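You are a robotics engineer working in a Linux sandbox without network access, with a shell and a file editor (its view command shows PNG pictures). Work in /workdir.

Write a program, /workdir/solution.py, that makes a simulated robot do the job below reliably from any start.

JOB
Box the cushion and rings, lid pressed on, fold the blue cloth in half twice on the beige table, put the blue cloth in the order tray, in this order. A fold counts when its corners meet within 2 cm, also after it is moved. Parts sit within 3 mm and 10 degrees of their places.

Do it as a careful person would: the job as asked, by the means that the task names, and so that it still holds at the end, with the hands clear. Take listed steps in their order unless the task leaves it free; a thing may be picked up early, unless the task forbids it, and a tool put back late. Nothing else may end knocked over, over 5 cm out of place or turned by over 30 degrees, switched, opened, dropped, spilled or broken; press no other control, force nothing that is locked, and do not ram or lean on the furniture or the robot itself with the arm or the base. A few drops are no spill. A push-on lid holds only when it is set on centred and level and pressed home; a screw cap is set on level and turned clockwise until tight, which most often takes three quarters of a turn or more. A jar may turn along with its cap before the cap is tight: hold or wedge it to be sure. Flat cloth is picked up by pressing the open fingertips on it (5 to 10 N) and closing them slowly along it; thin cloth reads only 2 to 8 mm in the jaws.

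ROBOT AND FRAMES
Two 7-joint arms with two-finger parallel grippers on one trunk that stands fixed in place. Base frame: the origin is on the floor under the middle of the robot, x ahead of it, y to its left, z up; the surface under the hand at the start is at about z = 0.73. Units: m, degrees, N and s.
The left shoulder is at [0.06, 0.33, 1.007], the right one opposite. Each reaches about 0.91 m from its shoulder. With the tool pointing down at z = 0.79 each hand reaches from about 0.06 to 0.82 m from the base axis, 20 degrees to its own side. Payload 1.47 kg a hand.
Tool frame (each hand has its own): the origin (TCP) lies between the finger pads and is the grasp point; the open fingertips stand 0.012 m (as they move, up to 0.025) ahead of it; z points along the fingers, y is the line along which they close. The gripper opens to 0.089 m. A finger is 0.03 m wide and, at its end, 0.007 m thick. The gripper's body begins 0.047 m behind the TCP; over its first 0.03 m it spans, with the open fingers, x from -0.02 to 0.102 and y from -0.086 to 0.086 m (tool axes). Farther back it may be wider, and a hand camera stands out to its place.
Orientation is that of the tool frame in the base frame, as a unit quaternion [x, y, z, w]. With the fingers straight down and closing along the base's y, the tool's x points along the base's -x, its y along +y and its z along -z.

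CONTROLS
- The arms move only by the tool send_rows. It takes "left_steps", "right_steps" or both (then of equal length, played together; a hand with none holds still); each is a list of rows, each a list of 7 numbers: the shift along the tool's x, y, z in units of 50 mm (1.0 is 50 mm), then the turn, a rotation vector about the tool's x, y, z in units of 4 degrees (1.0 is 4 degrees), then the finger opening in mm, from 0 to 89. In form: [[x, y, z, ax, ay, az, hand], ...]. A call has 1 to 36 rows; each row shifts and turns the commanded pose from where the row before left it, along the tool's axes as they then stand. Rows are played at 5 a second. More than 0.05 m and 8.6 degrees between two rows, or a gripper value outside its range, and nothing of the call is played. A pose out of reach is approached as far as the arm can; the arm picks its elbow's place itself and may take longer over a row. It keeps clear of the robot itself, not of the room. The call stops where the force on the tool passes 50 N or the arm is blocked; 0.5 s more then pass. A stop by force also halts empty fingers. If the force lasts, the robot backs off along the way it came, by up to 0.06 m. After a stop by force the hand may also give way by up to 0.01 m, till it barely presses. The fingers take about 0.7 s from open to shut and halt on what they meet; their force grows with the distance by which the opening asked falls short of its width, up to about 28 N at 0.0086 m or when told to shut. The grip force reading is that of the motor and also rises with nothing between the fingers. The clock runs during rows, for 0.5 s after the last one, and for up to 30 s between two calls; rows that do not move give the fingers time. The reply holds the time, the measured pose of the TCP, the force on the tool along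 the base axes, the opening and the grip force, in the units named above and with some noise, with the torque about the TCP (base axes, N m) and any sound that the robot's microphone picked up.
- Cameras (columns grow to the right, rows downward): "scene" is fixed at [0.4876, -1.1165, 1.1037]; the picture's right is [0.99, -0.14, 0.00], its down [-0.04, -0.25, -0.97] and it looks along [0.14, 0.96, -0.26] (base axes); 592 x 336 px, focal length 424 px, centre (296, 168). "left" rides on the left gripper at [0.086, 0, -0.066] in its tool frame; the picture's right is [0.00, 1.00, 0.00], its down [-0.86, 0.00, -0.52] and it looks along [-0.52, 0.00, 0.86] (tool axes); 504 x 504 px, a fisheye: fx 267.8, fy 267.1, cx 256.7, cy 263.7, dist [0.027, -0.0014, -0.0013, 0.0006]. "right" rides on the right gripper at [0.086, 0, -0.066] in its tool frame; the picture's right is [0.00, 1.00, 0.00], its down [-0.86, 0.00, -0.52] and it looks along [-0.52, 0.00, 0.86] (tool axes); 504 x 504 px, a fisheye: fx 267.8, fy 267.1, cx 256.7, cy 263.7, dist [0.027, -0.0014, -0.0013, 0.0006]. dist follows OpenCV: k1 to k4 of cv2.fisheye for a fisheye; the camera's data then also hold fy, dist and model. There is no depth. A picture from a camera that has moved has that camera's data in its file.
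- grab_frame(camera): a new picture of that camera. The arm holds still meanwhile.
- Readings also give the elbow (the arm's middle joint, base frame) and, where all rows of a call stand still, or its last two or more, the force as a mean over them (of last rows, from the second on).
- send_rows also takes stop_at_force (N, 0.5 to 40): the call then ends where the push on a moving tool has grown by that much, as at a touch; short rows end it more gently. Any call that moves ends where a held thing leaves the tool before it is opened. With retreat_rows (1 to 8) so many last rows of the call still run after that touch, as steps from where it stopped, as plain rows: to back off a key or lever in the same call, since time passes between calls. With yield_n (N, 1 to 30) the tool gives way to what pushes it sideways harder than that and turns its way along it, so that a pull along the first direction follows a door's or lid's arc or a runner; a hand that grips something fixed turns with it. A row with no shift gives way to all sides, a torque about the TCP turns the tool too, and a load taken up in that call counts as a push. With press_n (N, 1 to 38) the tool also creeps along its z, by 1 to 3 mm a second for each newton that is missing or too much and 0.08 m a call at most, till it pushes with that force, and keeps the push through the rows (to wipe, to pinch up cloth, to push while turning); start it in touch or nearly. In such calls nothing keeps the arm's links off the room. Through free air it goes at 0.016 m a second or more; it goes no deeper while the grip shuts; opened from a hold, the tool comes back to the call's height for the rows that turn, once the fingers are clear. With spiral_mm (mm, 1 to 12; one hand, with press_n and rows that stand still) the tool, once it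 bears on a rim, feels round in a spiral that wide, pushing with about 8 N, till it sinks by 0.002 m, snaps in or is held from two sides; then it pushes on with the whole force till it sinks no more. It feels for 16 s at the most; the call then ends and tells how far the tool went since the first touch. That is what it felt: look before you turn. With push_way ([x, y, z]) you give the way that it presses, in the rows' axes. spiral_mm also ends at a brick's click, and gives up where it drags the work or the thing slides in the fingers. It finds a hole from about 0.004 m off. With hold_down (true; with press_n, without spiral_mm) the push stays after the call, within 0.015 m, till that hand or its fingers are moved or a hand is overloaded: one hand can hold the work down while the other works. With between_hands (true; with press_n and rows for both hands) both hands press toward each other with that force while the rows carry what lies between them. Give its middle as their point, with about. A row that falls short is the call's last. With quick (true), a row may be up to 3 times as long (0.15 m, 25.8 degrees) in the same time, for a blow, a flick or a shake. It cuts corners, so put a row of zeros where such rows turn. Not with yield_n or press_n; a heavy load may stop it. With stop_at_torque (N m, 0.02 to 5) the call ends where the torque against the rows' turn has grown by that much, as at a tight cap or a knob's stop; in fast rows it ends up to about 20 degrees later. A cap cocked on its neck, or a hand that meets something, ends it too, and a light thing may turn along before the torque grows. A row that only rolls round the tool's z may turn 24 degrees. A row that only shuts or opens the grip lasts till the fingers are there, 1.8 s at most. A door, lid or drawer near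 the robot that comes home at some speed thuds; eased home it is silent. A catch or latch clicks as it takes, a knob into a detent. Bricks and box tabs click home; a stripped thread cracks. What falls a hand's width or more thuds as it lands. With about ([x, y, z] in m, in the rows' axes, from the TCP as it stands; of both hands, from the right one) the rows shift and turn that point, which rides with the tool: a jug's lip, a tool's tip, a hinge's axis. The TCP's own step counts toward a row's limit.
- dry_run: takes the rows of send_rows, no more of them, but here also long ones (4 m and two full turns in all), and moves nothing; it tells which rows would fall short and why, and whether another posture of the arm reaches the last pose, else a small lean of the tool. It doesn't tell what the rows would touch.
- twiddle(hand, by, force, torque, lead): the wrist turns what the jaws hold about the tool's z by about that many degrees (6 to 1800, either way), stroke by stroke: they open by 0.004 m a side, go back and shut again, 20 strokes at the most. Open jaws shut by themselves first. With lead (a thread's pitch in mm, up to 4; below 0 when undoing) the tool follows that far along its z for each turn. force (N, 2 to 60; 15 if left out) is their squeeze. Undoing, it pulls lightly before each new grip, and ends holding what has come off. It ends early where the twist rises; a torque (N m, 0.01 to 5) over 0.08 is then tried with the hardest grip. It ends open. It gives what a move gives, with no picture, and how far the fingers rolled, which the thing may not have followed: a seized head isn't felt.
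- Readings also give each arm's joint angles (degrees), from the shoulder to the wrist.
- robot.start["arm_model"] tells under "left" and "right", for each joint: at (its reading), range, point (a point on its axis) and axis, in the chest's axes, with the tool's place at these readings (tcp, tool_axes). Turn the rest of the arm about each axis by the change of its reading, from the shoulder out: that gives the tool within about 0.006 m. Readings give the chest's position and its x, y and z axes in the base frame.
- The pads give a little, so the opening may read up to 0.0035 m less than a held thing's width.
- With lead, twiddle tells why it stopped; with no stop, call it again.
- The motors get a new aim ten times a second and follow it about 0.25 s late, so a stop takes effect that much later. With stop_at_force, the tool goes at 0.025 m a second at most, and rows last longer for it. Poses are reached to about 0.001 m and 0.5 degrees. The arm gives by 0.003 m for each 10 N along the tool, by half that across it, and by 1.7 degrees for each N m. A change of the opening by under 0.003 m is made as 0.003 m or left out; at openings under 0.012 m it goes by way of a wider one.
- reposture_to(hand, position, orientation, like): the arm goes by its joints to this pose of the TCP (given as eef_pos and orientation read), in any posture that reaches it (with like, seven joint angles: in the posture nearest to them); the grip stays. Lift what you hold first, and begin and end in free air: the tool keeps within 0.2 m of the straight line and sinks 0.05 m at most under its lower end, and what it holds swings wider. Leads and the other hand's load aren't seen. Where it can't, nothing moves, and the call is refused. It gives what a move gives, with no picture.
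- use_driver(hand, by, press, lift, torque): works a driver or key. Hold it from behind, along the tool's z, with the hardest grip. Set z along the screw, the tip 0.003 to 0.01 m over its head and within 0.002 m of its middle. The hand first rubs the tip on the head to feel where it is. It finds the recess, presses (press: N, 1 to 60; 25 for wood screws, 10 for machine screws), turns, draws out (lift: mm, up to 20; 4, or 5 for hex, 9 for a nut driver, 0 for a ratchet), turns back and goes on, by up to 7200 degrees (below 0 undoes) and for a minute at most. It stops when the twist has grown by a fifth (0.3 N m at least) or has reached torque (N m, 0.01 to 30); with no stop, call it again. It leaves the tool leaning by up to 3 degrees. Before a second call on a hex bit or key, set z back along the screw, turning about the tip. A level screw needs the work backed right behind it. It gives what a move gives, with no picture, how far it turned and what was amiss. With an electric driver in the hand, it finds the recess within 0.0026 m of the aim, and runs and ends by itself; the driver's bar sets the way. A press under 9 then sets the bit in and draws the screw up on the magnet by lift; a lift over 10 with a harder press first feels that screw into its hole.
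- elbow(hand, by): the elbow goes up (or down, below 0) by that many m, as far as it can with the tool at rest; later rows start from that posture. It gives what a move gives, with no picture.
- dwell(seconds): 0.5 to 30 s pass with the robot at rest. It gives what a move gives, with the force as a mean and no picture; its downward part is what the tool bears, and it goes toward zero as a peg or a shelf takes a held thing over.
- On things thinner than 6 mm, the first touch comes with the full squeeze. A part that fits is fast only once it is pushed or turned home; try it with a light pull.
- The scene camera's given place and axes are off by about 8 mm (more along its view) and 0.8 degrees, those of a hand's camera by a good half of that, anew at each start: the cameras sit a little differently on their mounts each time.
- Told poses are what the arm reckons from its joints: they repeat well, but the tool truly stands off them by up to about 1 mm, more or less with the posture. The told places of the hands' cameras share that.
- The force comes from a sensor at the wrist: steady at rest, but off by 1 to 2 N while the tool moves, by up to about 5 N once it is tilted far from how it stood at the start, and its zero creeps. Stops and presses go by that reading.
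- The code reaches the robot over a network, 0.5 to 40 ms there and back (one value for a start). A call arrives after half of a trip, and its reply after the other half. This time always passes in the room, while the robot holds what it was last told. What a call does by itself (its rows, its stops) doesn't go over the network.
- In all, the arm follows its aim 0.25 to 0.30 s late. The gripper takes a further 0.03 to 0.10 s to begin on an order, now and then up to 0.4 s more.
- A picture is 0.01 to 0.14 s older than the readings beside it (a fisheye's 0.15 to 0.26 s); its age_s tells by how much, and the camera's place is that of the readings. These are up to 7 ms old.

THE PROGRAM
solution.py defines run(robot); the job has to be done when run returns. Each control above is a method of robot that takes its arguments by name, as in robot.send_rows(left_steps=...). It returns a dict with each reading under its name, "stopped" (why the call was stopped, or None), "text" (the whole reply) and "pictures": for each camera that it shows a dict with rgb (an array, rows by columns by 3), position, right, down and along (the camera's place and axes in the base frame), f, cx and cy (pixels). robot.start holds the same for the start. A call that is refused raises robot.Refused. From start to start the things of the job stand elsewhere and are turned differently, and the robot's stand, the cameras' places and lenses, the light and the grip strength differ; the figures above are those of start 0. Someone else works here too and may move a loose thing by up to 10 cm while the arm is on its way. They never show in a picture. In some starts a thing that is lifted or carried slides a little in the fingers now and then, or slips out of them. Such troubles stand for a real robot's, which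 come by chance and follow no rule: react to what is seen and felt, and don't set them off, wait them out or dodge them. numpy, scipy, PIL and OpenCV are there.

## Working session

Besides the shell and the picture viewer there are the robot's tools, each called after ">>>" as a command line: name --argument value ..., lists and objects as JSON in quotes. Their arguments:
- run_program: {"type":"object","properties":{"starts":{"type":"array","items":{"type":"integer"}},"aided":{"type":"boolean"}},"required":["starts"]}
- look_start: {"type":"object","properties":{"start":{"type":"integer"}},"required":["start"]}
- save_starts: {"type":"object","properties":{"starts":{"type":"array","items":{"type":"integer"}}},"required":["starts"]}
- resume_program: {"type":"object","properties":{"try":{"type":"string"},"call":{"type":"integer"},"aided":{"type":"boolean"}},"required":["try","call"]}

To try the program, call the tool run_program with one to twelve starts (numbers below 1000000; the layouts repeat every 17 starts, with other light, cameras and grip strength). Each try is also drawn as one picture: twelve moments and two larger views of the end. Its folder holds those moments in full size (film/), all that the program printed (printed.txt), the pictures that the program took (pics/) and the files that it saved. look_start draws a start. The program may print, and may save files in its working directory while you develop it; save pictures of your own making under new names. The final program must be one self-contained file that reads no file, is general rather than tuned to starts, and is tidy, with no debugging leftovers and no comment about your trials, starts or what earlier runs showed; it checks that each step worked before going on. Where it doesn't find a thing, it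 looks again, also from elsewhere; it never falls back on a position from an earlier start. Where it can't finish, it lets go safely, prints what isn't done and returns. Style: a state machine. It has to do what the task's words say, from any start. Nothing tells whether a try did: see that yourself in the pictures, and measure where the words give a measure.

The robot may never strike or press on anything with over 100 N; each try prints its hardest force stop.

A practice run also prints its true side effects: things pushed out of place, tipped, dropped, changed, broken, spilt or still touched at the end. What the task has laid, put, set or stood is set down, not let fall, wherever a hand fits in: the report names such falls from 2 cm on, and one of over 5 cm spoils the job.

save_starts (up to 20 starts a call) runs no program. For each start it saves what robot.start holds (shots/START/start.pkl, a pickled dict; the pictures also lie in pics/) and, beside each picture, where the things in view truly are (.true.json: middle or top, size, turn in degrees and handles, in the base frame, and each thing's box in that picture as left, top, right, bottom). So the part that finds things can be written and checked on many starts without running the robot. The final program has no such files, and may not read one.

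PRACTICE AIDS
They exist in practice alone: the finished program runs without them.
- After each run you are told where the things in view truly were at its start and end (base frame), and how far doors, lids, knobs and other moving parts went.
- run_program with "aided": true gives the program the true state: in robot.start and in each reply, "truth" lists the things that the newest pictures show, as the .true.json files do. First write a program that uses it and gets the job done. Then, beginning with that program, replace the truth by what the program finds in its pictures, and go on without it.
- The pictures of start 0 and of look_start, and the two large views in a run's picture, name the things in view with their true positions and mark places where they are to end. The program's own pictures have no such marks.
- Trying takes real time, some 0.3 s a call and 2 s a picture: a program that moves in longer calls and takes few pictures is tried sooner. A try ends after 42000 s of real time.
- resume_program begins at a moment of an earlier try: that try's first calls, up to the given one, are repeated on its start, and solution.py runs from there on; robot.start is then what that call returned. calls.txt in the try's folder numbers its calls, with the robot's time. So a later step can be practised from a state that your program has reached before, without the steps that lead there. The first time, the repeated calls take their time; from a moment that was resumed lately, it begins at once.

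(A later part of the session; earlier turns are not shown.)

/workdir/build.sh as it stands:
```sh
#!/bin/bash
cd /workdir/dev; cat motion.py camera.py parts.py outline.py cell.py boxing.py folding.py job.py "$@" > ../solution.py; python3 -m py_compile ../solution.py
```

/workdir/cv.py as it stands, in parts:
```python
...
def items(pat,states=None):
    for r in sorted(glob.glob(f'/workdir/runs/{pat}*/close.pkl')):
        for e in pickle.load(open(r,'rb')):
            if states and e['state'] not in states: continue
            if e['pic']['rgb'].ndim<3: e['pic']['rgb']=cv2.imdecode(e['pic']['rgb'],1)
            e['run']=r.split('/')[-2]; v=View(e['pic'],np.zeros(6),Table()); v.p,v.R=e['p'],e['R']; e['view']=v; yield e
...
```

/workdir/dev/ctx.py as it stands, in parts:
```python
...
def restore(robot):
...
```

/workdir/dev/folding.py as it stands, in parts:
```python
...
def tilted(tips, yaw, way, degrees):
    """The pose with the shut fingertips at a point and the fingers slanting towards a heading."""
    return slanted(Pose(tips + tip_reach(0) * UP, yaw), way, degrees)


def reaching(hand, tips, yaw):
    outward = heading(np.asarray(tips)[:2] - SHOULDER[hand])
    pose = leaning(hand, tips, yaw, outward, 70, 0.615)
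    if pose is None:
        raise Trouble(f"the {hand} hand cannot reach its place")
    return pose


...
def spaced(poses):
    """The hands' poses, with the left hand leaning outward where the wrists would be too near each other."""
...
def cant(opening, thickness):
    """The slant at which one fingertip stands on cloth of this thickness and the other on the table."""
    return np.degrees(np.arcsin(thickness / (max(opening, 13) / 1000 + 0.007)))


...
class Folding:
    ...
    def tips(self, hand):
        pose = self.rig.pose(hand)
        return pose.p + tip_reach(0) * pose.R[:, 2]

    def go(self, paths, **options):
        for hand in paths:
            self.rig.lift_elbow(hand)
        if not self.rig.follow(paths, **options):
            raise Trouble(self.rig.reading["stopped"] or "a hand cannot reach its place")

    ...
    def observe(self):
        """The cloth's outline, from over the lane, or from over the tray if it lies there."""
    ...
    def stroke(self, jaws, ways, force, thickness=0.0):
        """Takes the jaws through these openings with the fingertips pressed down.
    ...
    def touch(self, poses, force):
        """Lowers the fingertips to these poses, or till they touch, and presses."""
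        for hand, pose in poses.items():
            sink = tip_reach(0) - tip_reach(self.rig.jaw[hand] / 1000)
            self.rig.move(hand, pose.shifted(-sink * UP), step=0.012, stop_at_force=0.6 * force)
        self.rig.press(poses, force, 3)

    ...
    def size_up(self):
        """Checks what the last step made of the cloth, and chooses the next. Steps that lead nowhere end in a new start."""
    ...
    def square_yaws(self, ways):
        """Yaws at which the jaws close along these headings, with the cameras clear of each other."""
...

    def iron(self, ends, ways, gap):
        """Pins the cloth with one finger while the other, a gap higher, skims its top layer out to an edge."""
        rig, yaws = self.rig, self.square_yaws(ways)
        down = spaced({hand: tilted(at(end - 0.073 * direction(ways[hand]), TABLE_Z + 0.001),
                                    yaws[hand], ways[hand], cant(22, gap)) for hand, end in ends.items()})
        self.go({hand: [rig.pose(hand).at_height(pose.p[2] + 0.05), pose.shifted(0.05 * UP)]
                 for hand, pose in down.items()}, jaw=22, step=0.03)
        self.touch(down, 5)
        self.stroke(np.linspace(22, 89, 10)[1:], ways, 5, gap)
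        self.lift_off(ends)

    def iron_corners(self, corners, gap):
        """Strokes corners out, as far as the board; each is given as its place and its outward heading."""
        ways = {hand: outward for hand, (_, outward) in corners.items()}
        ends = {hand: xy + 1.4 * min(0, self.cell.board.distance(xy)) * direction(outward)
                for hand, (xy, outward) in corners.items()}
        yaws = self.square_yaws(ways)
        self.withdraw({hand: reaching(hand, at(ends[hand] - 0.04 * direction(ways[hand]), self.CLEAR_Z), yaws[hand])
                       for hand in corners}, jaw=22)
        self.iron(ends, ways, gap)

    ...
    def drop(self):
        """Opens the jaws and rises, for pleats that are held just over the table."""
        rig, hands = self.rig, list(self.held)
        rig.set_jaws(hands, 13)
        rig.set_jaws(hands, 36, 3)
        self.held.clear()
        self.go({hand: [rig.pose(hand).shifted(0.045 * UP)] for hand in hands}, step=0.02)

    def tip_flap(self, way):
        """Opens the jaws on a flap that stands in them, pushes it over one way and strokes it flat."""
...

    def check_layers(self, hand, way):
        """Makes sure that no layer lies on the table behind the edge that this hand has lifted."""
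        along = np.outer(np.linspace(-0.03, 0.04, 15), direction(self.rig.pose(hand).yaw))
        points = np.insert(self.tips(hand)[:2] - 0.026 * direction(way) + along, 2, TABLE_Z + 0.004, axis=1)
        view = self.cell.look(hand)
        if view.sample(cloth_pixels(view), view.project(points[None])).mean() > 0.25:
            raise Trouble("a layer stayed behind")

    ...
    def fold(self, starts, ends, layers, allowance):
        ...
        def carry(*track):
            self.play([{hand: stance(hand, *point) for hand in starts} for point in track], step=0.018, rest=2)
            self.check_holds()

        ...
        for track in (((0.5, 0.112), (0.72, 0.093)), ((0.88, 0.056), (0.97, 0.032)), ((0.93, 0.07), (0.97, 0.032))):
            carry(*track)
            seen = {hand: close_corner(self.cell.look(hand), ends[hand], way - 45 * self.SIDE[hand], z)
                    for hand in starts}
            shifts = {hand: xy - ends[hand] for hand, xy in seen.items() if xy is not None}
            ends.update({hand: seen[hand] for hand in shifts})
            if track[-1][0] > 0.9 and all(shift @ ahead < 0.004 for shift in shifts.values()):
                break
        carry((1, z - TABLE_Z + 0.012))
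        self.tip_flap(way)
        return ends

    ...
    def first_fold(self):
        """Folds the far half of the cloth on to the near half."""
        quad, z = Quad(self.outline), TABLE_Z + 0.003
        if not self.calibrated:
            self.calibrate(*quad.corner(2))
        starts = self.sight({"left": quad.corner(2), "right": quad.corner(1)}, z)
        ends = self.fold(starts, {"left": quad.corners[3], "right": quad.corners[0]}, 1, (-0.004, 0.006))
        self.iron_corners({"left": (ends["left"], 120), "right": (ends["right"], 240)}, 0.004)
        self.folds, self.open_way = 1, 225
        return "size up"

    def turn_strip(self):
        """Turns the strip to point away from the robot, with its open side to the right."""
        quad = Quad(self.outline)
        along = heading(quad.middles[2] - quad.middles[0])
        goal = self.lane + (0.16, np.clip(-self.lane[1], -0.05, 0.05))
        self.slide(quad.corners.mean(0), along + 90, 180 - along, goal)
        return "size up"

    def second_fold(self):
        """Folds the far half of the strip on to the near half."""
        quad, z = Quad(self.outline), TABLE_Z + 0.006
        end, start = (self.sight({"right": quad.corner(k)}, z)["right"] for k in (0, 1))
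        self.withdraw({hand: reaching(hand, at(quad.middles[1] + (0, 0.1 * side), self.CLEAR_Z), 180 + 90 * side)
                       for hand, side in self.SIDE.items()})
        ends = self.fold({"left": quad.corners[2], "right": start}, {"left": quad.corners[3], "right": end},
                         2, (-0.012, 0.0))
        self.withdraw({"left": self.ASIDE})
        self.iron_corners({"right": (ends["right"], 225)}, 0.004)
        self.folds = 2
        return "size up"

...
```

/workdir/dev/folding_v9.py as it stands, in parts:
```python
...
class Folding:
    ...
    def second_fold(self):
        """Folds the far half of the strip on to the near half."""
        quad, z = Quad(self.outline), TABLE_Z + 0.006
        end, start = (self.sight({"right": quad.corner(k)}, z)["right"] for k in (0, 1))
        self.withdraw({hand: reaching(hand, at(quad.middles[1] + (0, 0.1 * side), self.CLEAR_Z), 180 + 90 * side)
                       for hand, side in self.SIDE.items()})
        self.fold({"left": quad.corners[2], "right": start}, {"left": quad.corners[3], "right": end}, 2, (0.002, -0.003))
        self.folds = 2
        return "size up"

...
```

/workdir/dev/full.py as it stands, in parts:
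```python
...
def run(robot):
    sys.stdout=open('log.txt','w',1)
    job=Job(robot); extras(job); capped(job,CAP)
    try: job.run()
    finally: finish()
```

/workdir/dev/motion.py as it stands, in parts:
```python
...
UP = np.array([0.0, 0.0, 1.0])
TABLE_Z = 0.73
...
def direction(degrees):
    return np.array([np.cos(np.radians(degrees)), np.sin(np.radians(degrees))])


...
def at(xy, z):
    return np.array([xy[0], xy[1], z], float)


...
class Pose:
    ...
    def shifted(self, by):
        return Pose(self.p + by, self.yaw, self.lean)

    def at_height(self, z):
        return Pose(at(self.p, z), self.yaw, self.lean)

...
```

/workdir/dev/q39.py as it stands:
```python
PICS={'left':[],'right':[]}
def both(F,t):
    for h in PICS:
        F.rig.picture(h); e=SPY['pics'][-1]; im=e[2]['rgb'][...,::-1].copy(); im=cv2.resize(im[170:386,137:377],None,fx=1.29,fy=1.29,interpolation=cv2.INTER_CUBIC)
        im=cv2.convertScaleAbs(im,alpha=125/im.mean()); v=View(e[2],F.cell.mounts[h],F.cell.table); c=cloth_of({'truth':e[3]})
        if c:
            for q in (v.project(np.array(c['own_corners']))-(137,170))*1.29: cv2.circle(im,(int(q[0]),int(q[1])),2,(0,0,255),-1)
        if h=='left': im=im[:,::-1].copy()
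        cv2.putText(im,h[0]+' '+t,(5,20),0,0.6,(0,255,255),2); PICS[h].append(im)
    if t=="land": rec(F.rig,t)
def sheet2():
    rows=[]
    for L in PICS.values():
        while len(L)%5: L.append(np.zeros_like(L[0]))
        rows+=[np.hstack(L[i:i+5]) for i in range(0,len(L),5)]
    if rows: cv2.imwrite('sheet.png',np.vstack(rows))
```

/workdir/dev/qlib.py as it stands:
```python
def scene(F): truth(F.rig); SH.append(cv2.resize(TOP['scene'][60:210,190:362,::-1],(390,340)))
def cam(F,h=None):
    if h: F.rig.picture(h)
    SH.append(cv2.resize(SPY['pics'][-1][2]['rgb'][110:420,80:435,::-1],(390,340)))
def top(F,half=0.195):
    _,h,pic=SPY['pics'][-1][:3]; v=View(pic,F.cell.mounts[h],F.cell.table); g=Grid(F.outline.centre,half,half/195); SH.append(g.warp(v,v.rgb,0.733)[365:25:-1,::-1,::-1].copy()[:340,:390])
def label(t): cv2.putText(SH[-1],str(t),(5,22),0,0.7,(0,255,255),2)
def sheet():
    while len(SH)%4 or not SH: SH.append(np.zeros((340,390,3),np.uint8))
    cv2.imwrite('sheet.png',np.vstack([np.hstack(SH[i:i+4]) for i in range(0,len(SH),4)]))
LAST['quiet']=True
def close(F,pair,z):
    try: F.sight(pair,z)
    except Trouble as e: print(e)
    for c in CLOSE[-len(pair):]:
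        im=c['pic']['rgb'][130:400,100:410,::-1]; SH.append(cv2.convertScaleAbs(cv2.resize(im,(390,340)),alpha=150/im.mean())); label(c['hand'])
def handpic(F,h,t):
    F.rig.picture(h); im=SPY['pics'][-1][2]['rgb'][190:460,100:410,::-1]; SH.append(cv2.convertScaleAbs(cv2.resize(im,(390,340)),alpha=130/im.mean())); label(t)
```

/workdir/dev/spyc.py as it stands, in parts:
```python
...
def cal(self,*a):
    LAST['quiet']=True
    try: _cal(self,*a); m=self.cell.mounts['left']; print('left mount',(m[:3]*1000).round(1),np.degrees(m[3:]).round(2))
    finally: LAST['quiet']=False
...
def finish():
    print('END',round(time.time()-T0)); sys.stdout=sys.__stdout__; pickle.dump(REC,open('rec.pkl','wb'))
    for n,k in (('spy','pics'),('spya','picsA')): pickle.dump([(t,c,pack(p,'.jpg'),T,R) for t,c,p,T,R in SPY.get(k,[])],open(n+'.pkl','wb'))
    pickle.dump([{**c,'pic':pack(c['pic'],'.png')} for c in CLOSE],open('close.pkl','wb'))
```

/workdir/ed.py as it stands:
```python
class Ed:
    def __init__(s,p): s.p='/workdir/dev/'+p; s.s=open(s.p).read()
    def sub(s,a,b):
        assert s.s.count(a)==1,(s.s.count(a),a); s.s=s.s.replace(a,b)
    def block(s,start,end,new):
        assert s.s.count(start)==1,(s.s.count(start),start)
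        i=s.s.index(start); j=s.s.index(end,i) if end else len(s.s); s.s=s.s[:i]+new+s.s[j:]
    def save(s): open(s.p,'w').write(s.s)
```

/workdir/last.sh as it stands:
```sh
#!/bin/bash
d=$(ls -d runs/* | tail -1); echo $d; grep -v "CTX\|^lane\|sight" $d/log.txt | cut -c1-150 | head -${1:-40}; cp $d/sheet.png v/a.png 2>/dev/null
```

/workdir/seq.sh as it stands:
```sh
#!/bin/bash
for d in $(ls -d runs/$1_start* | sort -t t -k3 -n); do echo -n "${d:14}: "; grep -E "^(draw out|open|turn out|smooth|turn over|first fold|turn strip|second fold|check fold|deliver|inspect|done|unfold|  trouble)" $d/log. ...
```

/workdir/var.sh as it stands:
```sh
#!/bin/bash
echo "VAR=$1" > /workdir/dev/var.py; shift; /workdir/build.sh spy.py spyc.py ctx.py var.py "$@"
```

```bash
cd /workdir; ./seq.sh 132; for d in runs/132_*; do echo ${d:14}; grep -E "second (pinched|ironed)|MEET|STRIP" $d/log.txt | cut -c8-110; done
```

```text
118: D o o O F1 t F2 C DL i done 
119: D ! D o o ! o s T F1 t F2 C ! D o D o D ! D o o F1 t F2 D o D o D o o s T F1 ! F1 ! F1 ! s F1 t F2 C DL i 
120: D o o s T s T F1 t F2 C ! D o D o o D o o D o o F1 ! s T F1 t D o o s F1 t D o o s T F1 D o D o D o o ! 
121: D o o ! o ! o s T F1 t F2 C ! D o D o D o o O s T s F1 t F2 C ! D o o ! o ! o ! o O s F1 t F2 D o D o D o o ! 
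122: D o ! o o F1 D o D o D o D o o s T F1 ! F1 t F2 C ! D o D o D o D o o D o o O s F1 t F2 C ! D o D o D o o ! 
123: D o o O F1 t F2 C ! D o D o D o D o D o o o D ! D o D o o D o D o o D o o O s T F1 D o o ! 
124: ! D o o s F1 t F2 C ! D o o s T s F1 D o D o D o D o D o o O O s F1 ! F1 D o D o D o o O O ! s D o o ! 
125: D o o o F1 t F2 C DL i done 
126: ! D o D o o O O s F1 D o o s T F1 t F2 C DL i done 
127: ! D o o O F1 D o o o D o D o D o D o D o o o D ! D ! D o o o ! o D o o s T s T F1 t D o D o o ! 
128: D o o ! o ! o ! o ! o D o D o o o o D o o ! o D o o s F1 t F2 C DL i ! D o o ! o D o D o D o D o D o D o ! 
129: D o o O F1 t F2 C DL i ! D o D o D o o O s T s F1 t F2 ! F2 ! F2 ! F2 ! D o D o D o o s F1 t F2 ! F2 ! F2 C DL i done 
118
STRIP turn strip [3, 2, 17] [13, 7, 18]
  second pinched  -6,14,18 275,-5,17 269,-5,6 slid 3,4
  second ironed   -8,4,7 -11,-1,16 2,-6,21 slid -40,9 XY 14 3D 22
  second ironed   -8,4,6 -10,-1,16 3,-6,20 slid -40,9 XY 15 3D 21
MEET r True XY 15>13 3D 21>13 9,8 -3,3 0,10 4,2 dz 3
MEET l True XY 20>18 3D 21>18 2,4 -1,8 14,-1 0,3 dz 3
119
STRIP turn strip [8, 5, 4] [23, 6, 10]
  second pinched  -4,23,10 269,-14,29 274,-20,1 slid 6,10
  second ironed   -9,22,9 -6,6,7 10,8,21 slid 11,-11 XY 24 3D 26
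  second ironed   -10,22,8 -7,7,6 6,0,18 slid -8,-31 XY 27 3D 29
MEET r False XY 27>25 3D 29>25 8,1 2,10 1,24 9,1 dz 2
STRIP turn strip [-6, 9, -1] [8, 9, 13]
  second pinched  -9,8,12 261,2,19 262,-2,16 slid 3,0
  second ironed   -12,5,1 -14,-4,2 -8,1,7 slid -7,4 XY 15 3D 15
  second ironed   -12,4,3 -13,-10,0 -14,-9,5 slid -20,-8 XY 17 3D 17
STRIP turn strip [14, 13, 18] [2, 6, -1]
  second pinched  4,-3,1 272,-11,4 270,5,28 slid 6,3
  second ironed   6,-3,2 18,4,24 6,20,4 slid 2,4 XY 23 3D 30
  second ironed   6,-2,1 20,1,23 6,20,2 slid 2,1 XY 24 3D 32
MEET r False XY 24>25 3D 32>27 7,0 1,3 7,23 25,9 dz 12
MEET l True XY 30>26 3D 34>26 0,1 -2,5 2,25 22,8 dz 3
120
STRIP turn strip [-12, 4, 12] [10, 10, 3]
  second pinched  -8,11,3 276,1,16 273,6,-7 slid 2,1
  second ironed   -10,5,0 -22,10,2 -17,31,15 slid -4,-10 XY 35 3D 38
  second ironed   -10,5,0 -22,9,2 -18,30,16 slid -4,-11 XY 35 3D 38
MEET r False XY 35>34 3D 38>38 21,0 11,6 0,9 4,31 dz 15
STRIP turn strip [-3, 1, 7] [15, 3, -1]
STRIP turn strip [-18, 7, 0] [2, 5, 8]
STRIP draw out [-5, 32, -6] [-3, 6, 6]
121
STRIP turn strip [2, 4, -8] [8, 0, 3]
  second pinched  -1,7,3 267,6,24 276,6,-3 slid 8,2
  second ironed   -1,5,0 -31,2,4 -28,0,4 slid -6,-1 XY 31 3D 31
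  second ironed   -2,6,1 -33,1,3 -30,-1,3 slid -10,-6 XY 33 3D 33
MEET r False XY 33>32 3D 33>32 1,7 33,10 5,2 32,15 dz 2
STRIP turn strip [0, 11, 4] [20, 6, 12]
  second pinched  -4,20,12 281,-2,19 282,-8,5 slid 1,1
  second ironed   -6,21,9 -4,5,17 4,3,24 slid -3,-3 XY 22 3D 25
  second ironed   -7,22,8 -6,6,14 5,5,23 slid -2,-4 XY 23 3D 26
MEET r False XY 23>24 3D 26>24 8,1 1,24 1,8 8,6 dz 2
STRIP turn strip [-2, -2, 12] [9, 3, 0]
  second pinched  -3,11,1 264,8,19 263,6,7 slid 6,3
  second ironed   -2,6,0 -40,29,6 -23,17,5 slid -30,11 XY 49 3D 50
  second ironed   -2,5,0 -39,29,6 -23,17,5 slid -31,11 XY 49 3D 49
122
STRIP draw out [0, 14, 13] [3, 14, 0]
STRIP turn strip [-23, 21, 3] [-13, 0, 12]
  second pinched  -1,-12,13 280,-22,22 270,-1,2 slid 5,1
  second ironed   -3,-20,6 9,-12,16 7,5,19 slid 2,1 XY 27 3D 30
  second ironed   -2,-21,4 3,-18,13 5,5,18 slid 1,0 XY 27 3D 30
MEET r False XY 27>27 3D 30>32 2,22 1,-1 5,1 7,26 dz 18
STRIP turn strip [-5, 7, 13] [20, -4, -2]
  second pinched  -8,-19,3 256,-16,5 266,-25,18 slid 8,4
  second ironed   -11,-18,1 -18,-24,13 -27,-24,3 slid -23,13 XY 36 3D 36
  second ironed   -11,-18,1 -17,-25,12 -27,-26,3 slid -24,12 XY 37 3D 38
MEET r False XY 37>38 3D 38>38 14,17 -2,8 7,5 24,35 dz 2
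123
STRIP turn strip [-4, 3, 10] [4, 5, 9]
  second pinched  -4,5,9 270,-1,20 265,-1,11 slid 3,0
  second ironed   -5,2,0 -14,-5,6 -1,-8,19 slid -22,6 XY 15 3D 22
  second ironed   -4,3,-1 -14,-7,6 -2,-11,18 slid -23,4 XY 16 3D 24
MEET r False XY 16>15 3D 24>15 12,13 0,6 8,16 10,1 dz 2
STRIP draw out [1, 9, -1] [-20, 16, 4]
124
STRIP turn strip [-6, 12, 9] [3, 3, 11]
  second pinched  -1,4,12 268,11,24 267,1,0 slid 3,3
  second ironed   -8,4,3 -25,10,0 -16,7,7 slid -15,8 XY 27 3D 27
  second ironed   -8,4,3 -25,9,0 -24,6,5 slid -15,8 XY 27 3D 27
MEET r False XY 27>28 3D 27>28 26,0 17,3 0,2 -2,5 dz 1
STRIP draw out [-23, 17, 7] [-3, -9, 5]
STRIP draw out [-16, 57, 4] [39, 28, -10]
125
STRIP turn strip [6, 7, 13] [8, 9, 10]
  second pinched  -9,7,11 276,-5,32 275,-7,8 slid -1,0
  second ironed   -8,3,2 -7,5,4 2,1,15 slid -10,3 XY 10 3D 17
  second ironed   -9,4,2 -8,6,4 0,1,14 slid -9,2 XY 10 3D 15
MEET r True XY 10>9 3D 15>9 9,0 1,4 2,5 6,1 dz 3
MEET l True XY 11>11 3D 12>11 10,-3 0,-4 1,0 6,-4 dz 3
126
STRIP draw out [-26, 7, -1] [-6, 7, 6]
STRIP turn strip [-4, 14, 12] [9, 8, 13]
  second pinched  -8,8,13 280,1,26 273,0,7 slid -3,8
  second ironed   -9,4,5 -8,8,16 -1,14,22 slid -20,-6 XY 14 3D 26
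  second ironed   -9,4,5 -8,8,16 -1,13,20 slid -21,-5 XY 13 3D 24
MEET r True XY 13>11 3D 24>11 7,1 -1,5 6,11 -2,3 dz 5
MEET l True XY 16>12 3D 22>13 7,-3 0,1 4,9 10,8 dz 3
127
STRIP draw out [-7, 18, 7] [11, 14, 7]
STRIP turn strip [-34, 26, -9] [14, 21, -4]
128
STRIP turn strip [13, -1, 13] [2, 2, 1]
  second pinched  5,0,6 259,-12,9 256,-26,-8 slid 3,5
  second ironed   -2,4,-1 -14,20,1 -3,6,7 slid -18,-4 XY 24 3D 24
  second ironed   -1,4,0 -13,20,1 -7,4,9 slid -19,-5 XY 24 3D 24
MEET r True XY 24>23 3D 24>23 15,0 -3,13 6,5 14,5 dz 1
129
STRIP turn strip [10, 3, 4] [2, 0, 11]
  second pinched  0,2,11 278,4,26 273,-1,4 slid -3,2
  second ironed   0,-1,4 -4,1,5 5,-4,19 slid -16,5 XY 10 3D 20
  second ironed   0,-1,2 -6,-1,2 4,-11,22 slid -30,-10 XY 14 3D 25
MEET r True XY 14>10 3D 25>10 8,9 2,6 8,8 8,-1 dz 3
MEET l False XY 30>31 3D 31>33 0,10 6,9 5,10 28,-3 dz 13
STRIP turn strip [-6, 0, 2] [-10, -1, -4]
STRIP turn strip [-1, 7, 9] [-9, 1, 0]
  second pinched  1,7,0 268,-11,15 267,-11,31 slid 4,6
  second ironed   0,8,-1 308,-12,0 307,-12,10 slid 6,7 XY 309 3D 309
  second pinched  0,-8,1 272,-17,32 271,-19,16 slid 2,1
  second ironed   -1,-8,1 303,-23,11 311,-22,5 slid 2,2 XY 312 3D 312
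  second pinched  -1,-8,0 268,-27,35 268,-30,13 slid 8,10
  second ironed   -1,-7,1 -9,-6,0 -1,-4,11 slid 3,3 XY 11 3D 14
  second ironed   -1,-8,0 -9,-7,0 -5,-9,8 slid 2,4 XY 11 3D 13
MEET r True XY 11>12 3D 13>12 10,10 9,2 1,2 5,2 dz 2
MEET l True XY 13>13 3D 13>13 14,3 7,1 1,0 9,-1 dz 3
```

```bash
cd /workdir; for r in 133 134; do grep -h "^VAR" runs/${r}_*/solution.py 2>/dev/null; grep -v "CTX\|^lane\|sight" runs/${r}_*/log.txt | cut -c1-150; done; ls runs/135*; cat dev/q40.py | cut -c1-200; cat dev/spy.py | cut -c1-200 | head -40; grep -n "return \"" dev/boxing.py
```

```text
VAR=dict(allow=(0.008,0.008))
 874.3 observe top1 cover 1.06 true [300, 310, 308, 309] quad [310, 313, 303, 306] flaw 11
 888.5 pinch l 3.2mm 3N r 2.7mm 28N
 914.5   first_ ironed   -4,15,2 25,0,-2 slid 1,-1 5,0
 926.1 observe top2 cover 0.55 true [25, 309, 16, 297] quad [157, 320, 154, 312] flaw 5
[1, 2]
 934.1   first_ pat      -5,14,2 26,-2,-1 slid 7,3 6,1
[1, 1]
 939.9   first_ pat      -4,14,2 26,-2,-2 slid 9,3 6,2
 945.5 observe top3 cover 0.55 true [26, 312, 15, 299] quad [157, 318, 155, 313] flaw 6
END 2006
VAR=dict(allow=(0.0,0.0))
 874.3 observe top1 cover 1.06 true [300, 310, 308, 309] quad [310, 313, 303, 306] flaw 10
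 887.9 pinch l 2.7mm 28N r 2.7mm 28N
 887.9   first_ took     263,-1,-1 266,-24,16 slid 2,-1 6,-1
 896.0   first_ land     46,8,10 45,-19,23 slid 3,-2 5,-1
 897.0   first_ open     50,7,12 40,-24,30 slid 3,-2 5,-1
 898.3   first_ sweep    45,-1,0 14,-23,5 slid 3,-2 4,-1
 899.5   first_ sweep    43,-1,-1 13,-19,4 slid 1,-2 4,-1
 901.1   first_ sweep    42,-1,-2 62,-12,15 slid 2,-2 4,-1
 910.2   first_ touch    43,-1,-3 66,-11,2 slid 2,-2 4,-1
 911.4   first_ stroke   28,8,-5 39,-27,14 slid 3,0 7,-4
 912.5   first_ stroke   0,12,-2 65,-21,15 slid 2,-1 5,-4
 913.7   first_ stroke   14,6,13 62,-20,14 slid 4,-2 4,-1
END 146
calls.txt
close.pkl
film
film.png
log.txt
pics
printed.txt
rec.pkl
sheet.png
solution.py
spy.pkl
spya.pkl
top01.png
top02.png
def tip_flap(F,way):
    rig, ahead = F.rig, direction(way); both(F,'land')
    ends = {hand: F.tips(hand)[:2] + F.FLAP * ahead for hand in F.held}; ways=dict.fromkeys(ends,way)
    rig.set_jaws(ends, 13); F.held.clear(); both(F,'open')
    for d,up in ((0.022,0),(0.023,0),(0.015,0.03)):
        F.go({hand: [rig.pose(hand).shifted(at(d * ahead, up))] for hand in ends}, jaw=26, step=0.008); both(F,'sweep')
    yaws=F.square_yaws(ways); gap=0.005
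    down = spaced({hand: tilted(at(end - 0.073 * direction(ways[hand]), TABLE_Z + 0.001), yaws[hand], ways[hand], cant(22, gap)) for hand, end in ends.items()})
    F.go({hand: [rig.pose(hand).at_height(pose.p[2] + 0.05), pose.shifted(0.05 * UP)] for hand, pose in down.items()}, jaw=22, step=0.03)
    F.touch(down, 5); both(F,'touch')
    for a,b in ((22,50),(50,70),(70,89)): F.stroke(np.linspace(a,b,4)[1:], ways, 5, gap); both(F,'stroke')
    F.lift_off(ends)
def run(robot):
    job=restore(robot); F=job.folding; rig=F.rig
    try:
        F.outline=F.observe(); f=F.fold; te=F.take_edge
        F.take_edge=lambda *a:(te(*a),both(F,'took'))
        F.fold=lambda s,e,n,a:f(s,e,n,VAR['allow']); F.iron_corners=lambda *a:None; F.tip_flap=lambda w:tip_flap(F,w)
        F.first_fold()
    except Trouble as e: print('TROUBLE',e)
    finally: sheet2(); finish()


# ---- debugging (development only) ----
import sys, time, pickle, functools
T0=time.time(); SPY={'pics':[]}
NAMES={'box':'ring box','lid':'ring box lid','cushion':'ring cushion','ring':'copper ring'}
def thing(r,name): return [t for t in (r.get('truth') or []) if t['name']==name]
def vs(rig,b):
    if b is None: return 'None'
    T=thing(getattr(rig,'frame',{}),NAMES[b.shape.name]); s=f'{b.shape.name} {b.p.round(4)} yaw {b.yaw:.1f} tilt {b.tilt:.1f} sup {b.support:.2f}'
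    if T:
        t=min(T,key=lambda t:np.linalg.norm(t['centre']-b.p)); s+=f" err {((b.p-t['centre'])*1000).round(1)} {(b.yaw-t['yaw']+90)%180-90:.1f} truetilt {t['tilt']}"
    return s
def spy(cls,name,after):
    f=getattr(cls,name)
    @functools.wraps(f)
    def g(self,*a,**k):
        r=f(self,*a,**k); rig=getattr(self,'rig',self); m=after(self,rig,r,*a)
        if m: print(f"{rig.reading['time']:6.1f} {name}",m)
        return r
    setattr(cls,name,g)
def _send(s,rig,r,*a):
    R=rig.reading; x={k:v for k,v in R.items() if 'as much as was asked' not in str(v) and not k.startswith(('left_','right_','chest','left joints','right joints','stops so','hardest')) and k not in('
    st=R['stopped'] if R['stopped'] and 'as much as was asked' not in R['stopped'] else ''
    return f'{x} {st}' if x or st else None
spy(Rig,'send',_send)
def _pic(s,rig,r,*a):
    SPY['pics'].append((rig.reading['time'],a[0],r,rig.frame.get('truth'),{k:v for k,v in rig.reading.items() if k not in('pictures','truth','text')}))
spy(Rig,'picture',_pic)
spy(Rig,'shut',lambda s,rig,r,h,*a:f"w {rig.width(h)} F {rig.reading[h+'_grasp_force']}")
spy(Boxing,'measure',lambda s,rig,r,*a:vs(rig,r))
spy(Boxing,'see_held',lambda s,rig,r,*a:vs(rig,r)+f" inhand {(rig.pose('right').R.T@(r.p-rig.pose('right').p)*1000).round(1)} was {(a[0].p*1000).round(1)}")
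spy(Boxing,'find_box',lambda s,rig,r,*a:vs(rig,s.box))
spy(Boxing,'sink',lambda s,rig,r,*a:f"short {r*1000:.1f} off {((rig.pose('right').p-a[0].p)[:2]*1000).round(1)} stop {rig.stopped}")
spy(Boxing,'enter_by_corner',lambda s,rig,r,*a:f"stop {rig.stopped} F {rig.force('right')}")
spy(Boxing,'empty_pockets',lambda s,rig,r,*a:str(r))
spy(Boxing,'free_place',lambda s,rig,r,*a:str(r))
spy(Boxing,'calibrate',lambda s,rig,r,*a:f'{(s.cell.mounts["right"][:3]*1000).round(1)} {np.degrees(s.cell.mounts["right"][3:]).round(2)}')
390:                    return "set box"
395:        return "calibrate"
408:        return "cushion"
419:        return "ring"
423:            return "lid"
427:            return "ring"
433:        return "ring"
437:        return "press"
449:                return "lid"
460:        return "lane"
```

```bash
cd /workdir; cp dev/folding.py dev/folding_v13.py; cat > e1.py <<'EOF'
from ed import Ed
e=Ed('folding.py')
e.sub('''    def iron(self, ends, ways, gap):''','''    def hop(self, poses, jaw, force):
        """Takes the fingertips over to these poses nearby, and presses them down there."""
        self.go({hand: [self.rig.pose(hand).at_height(pose.p[2] + 0.05), pose.shifted(0.05 * UP), pose.shifted(0.025 * UP)]
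                 for hand, pose in poses.items()}, jaw=jaw, step=0.03)
        self.touch(poses, force)

    def iron(self, ends, ways, gap):''')
e.block('''        rig, yaws = self.rig, self.square_yaws(ways)
''','''        self.stroke(np.linspace(22, 89, 10)''','''        yaws = self.square_yaws(ways)
        self.hop(spaced({hand: tilted(at(end - 0.073 * direction(ways[hand]), TABLE_Z + 0.001),
                                      yaws[hand], ways[hand], cant(22, gap)) for hand, end in ends.items()}), 22, 5)
''')
e.sub('''    def check_layers(self''','''    def lay_flap(self, way, gap):
        """Lets go of a folded edge, presses the crease so that it no longer rolls, and strokes the flap out."""
        ahead, ways = direction(way), dict.fromkeys(self.held, way)
        ends, yaws = {hand: self.tips(hand)[:2] + self.FLAP * ahead for hand in ways}, self.square_yaws(ways)
        self.drop()
        self.hop(spaced({hand: reaching(hand, at(xy - 0.14 * ahead, TABLE_Z + 0.001), yaws[hand])
                         for hand, xy in ends.items()}), 13, 8)
        for short in (0.04, 0):
            self.iron({hand: xy - short * ahead for hand, xy in ends.items()}, ways, gap)

    def check_layers(self''')
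e.sub('''        carry((1, z - TABLE_Z + 0.012))
        self.tip_flap(way)''','''        carry((1, z - TABLE_Z + 0.012))
        self.lay_flap(way, 0.003 + 0.001 * layers)''')
e.sub('1, (-0.004, 0.006))','1, (0.0, 0.0))')
e.sub('''(ends["left"], 120), "right": (ends["right"], 240)}, 0.004)''','''(ends["left"], 135), "right": (ends["right"], 225)}, 0.002)''')
e.sub('2, (-0.012, 0.0))','2, (-0.006, -0.003))')
e.save()
EOF
python3 e1.py
cat > dev/q42.py <<'EOF'
def run(robot):
    job=restore(robot); F=job.folding; rig=F.rig
    try:
        F.outline=F.observe(); F.first_fold(); print(F.size_up()); F.turn_strip(); print(F.size_up())
        dr,ir,hop=F.drop,F.iron,F.hop
        F.drop=lambda:(both(F,'land'),dr(),both(F,'drop')); F.iron=lambda *a:(ir(*a),both(F,'iron'))
        F.second_fold(); print(F.size_up())
    except Trouble as e: print('TROUBLE',e)
    finally: sheet2(); finish()
EOF
./var.sh "dict()" qlib.py q39.py q42.py
```

```text
(no output)
```

>>> resume_program --try "127_start92" --call 514 --aided true

```text
start 92: the program ran to its end; ended at 1074 s after 169 calls; force stops 0; side effects: none; picture: runs/136_start92/film.png
truly, at the start (base frame, m): ring box middle [0.479, -0.032, 0.738], turned 5.0 degrees; ring cushion middle [0.529, -0.284, 0.747], turned -161.0 degrees; copper ring middle [0.385, -0.2, 0.75], turned -110.0 degrees; copper ring middle [0.526, -0.119, 0.741], turned -130.0 degrees; copper ring middle [0.311, -0.214, 0.75], turned 80.0 degrees; ring box lid middle [0.51, -0.215, 0.751], turned 177.0 degrees; blue cloth middle [0.482, 0.215, 0.746], its own corners [[0.531, 0.117, 0.731], [0.491, 0.215, 0.731], [0.406, 0.355, 0.731], [0.553, 0.213, 0.731]], 26% lying open; beige table top [0.646, 0.152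, 0.73], turned 90.0 degrees; order tray top [0.44, 0.492, 0.734], turned -105.0 degrees; grey work board middle [0.38, -0.213, 0.737], turned -84.0 degrees; order tray middle [0.44, 0.492, 0.744], turned -105.0 degrees
truly, at the end (base frame, m): ring box middle [0.692, -0.252, 0.738], turned -2.0 degrees; ring box lid middle [0.692, -0.252, 0.762], turned 178.0 degrees; blue cloth middle [0.384, 0.064, 0.735], its own corners [[0.329, -0.017, 0.734], [0.313, -0.021, 0.745], [0.316, -0.023, 0.731], [0.337, -0.006, 0.736]], 27% lying open; beige table top [0.646, 0.152, 0.73], turned 90.0 degrees; order tray top [0.44, 0.492, 0.734], turned -105.0 degrees; order tray middle [0.44, 0.492, 0.744], turned -105.0 degrees; grey work board middle [0.38, -0.214, 0.737], turned -84.0 degrees
```

```bash
cd /workdir; ./last.sh
```

```text
runs/136_start92
 874.3 observe top1 cover 1.06 true [300, 310, 308, 309] quad [310, 313, 303, 306] flaw 10
 888.6 pinch l 2.7mm 28N r 2.7mm 28N
 900.2   first_ dropped  41,0,1 64,-12,9 slid 3,-1 6,0
 920.8   first_ ironed   39,0,0 30,-14,18 slid -2,-2 -1,1
 932.4   first_ ironed   -2,7,4 11,-12,4 slid -3,-2 -2,-1
 948.1   first_ ironed   -4,7,3 8,-9,4 slid -18,3 1,-2
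 954.0 observe top2 cover 0.55 true [13, 315, 9, 299] quad [155, 321, 152, 314] flaw 6
turn strip
 967.0 send {'stopped in row 2 (left hand)': 'the held thing left the tool; the commanded pose is now the measured one'} stopped in row 2 (left hand):
       slide 03:9,8,4 12:-7,-4,3 -> 03:10,8,5 12:-6,-4,3
 976.1 observe top3 cover 0.54 true [14, 311, 8, 295] quad [313, 156, 309, 156] flaw 5
second fold
1008.1   second pinched  9,9,6 273,2,29 272,15,14 slid 5,-2
1008.1 pinch l 4.0mm 28N r 3.5mm 28N
1017.5   second land     10,8,4 35,3,40 39,15,26 slid 3,-3
1021.0   second dropped  10,8,3 -6,-1,-1 15,16,22 slid 3,-3
1039.0   second ironed   9,9,2 -11,0,-3 6,14,19 slid 8,-11 XY 22 3D 31
1050.4   second ironed   9,9,2 -11,-1,-3 -14,4,9 slid 7,-11 XY 24 3D 25
1067.5   second ironed   8,11,2 -13,-6,-3 -16,-4,11 slid -1,-25 XY 28 3D 30
1073.7 observe top4 cover 0.30 true [14, 20, 14, 27] quad [173, 158, 162, 162] flaw 8
check fold
END 551
```

View /workdir/v/a.png

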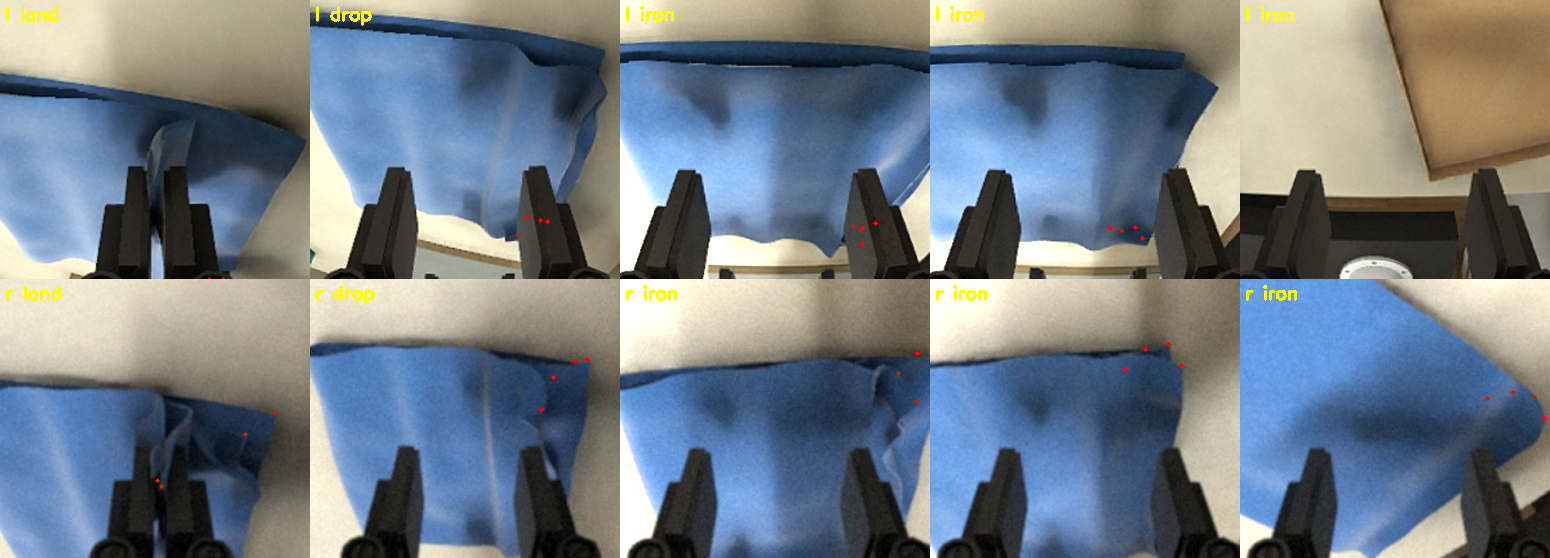

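```bash
cd /workdir; grep sight runs/136*/log.txt; python3 -c "
import cv2,numpy as np
cv2.imwrite('v/b.png',np.hstack([cv2.resize(cv2.imread(f'runs/136_start92/top0{i}.png'),None,fx=.75,fy=.75) for i in (1,2,3,4)]))"
```

```text
(no output)
```

View /workdir/v/b.png

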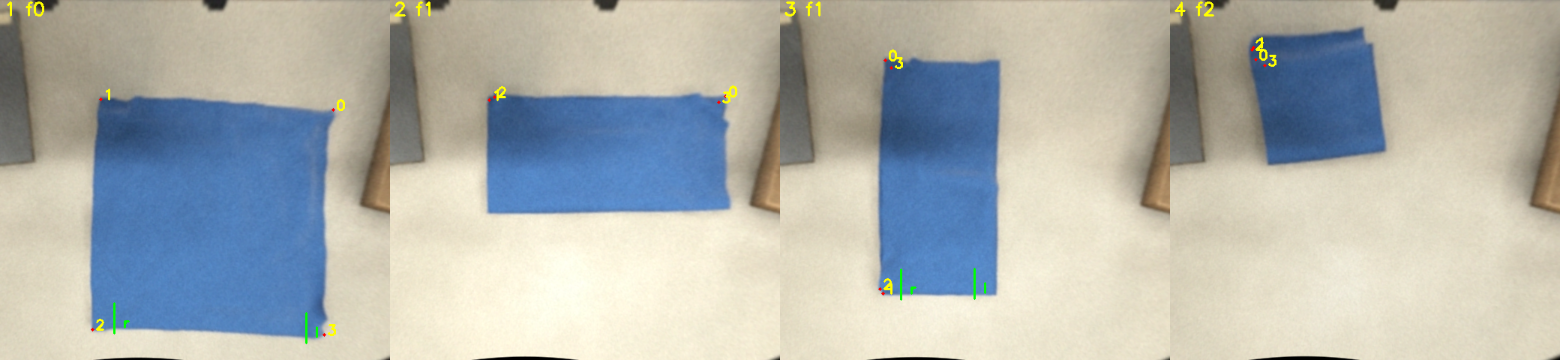

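```bash
cd /workdir; python3 - <<'EOF'
from ed import Ed
e=Ed('folding.py'); e.sub('2, (-0.006, -0.003))','2, (0.002, -0.003))'); e.save()
s=open('dev/full.py').read()
s=s.replace('CAP=115','CAP=52').replace("    try: job.run()","    cal=job.states['calibrate'].step; job.states['calibrate'].step=lambda:(cal(),'lane')[1]\n    try: job.run()")
open('dev/nobox.py','w').write(s)
EOF
./build.sh spy.py spyc.py nobox.py
```

```text
(no output)
```

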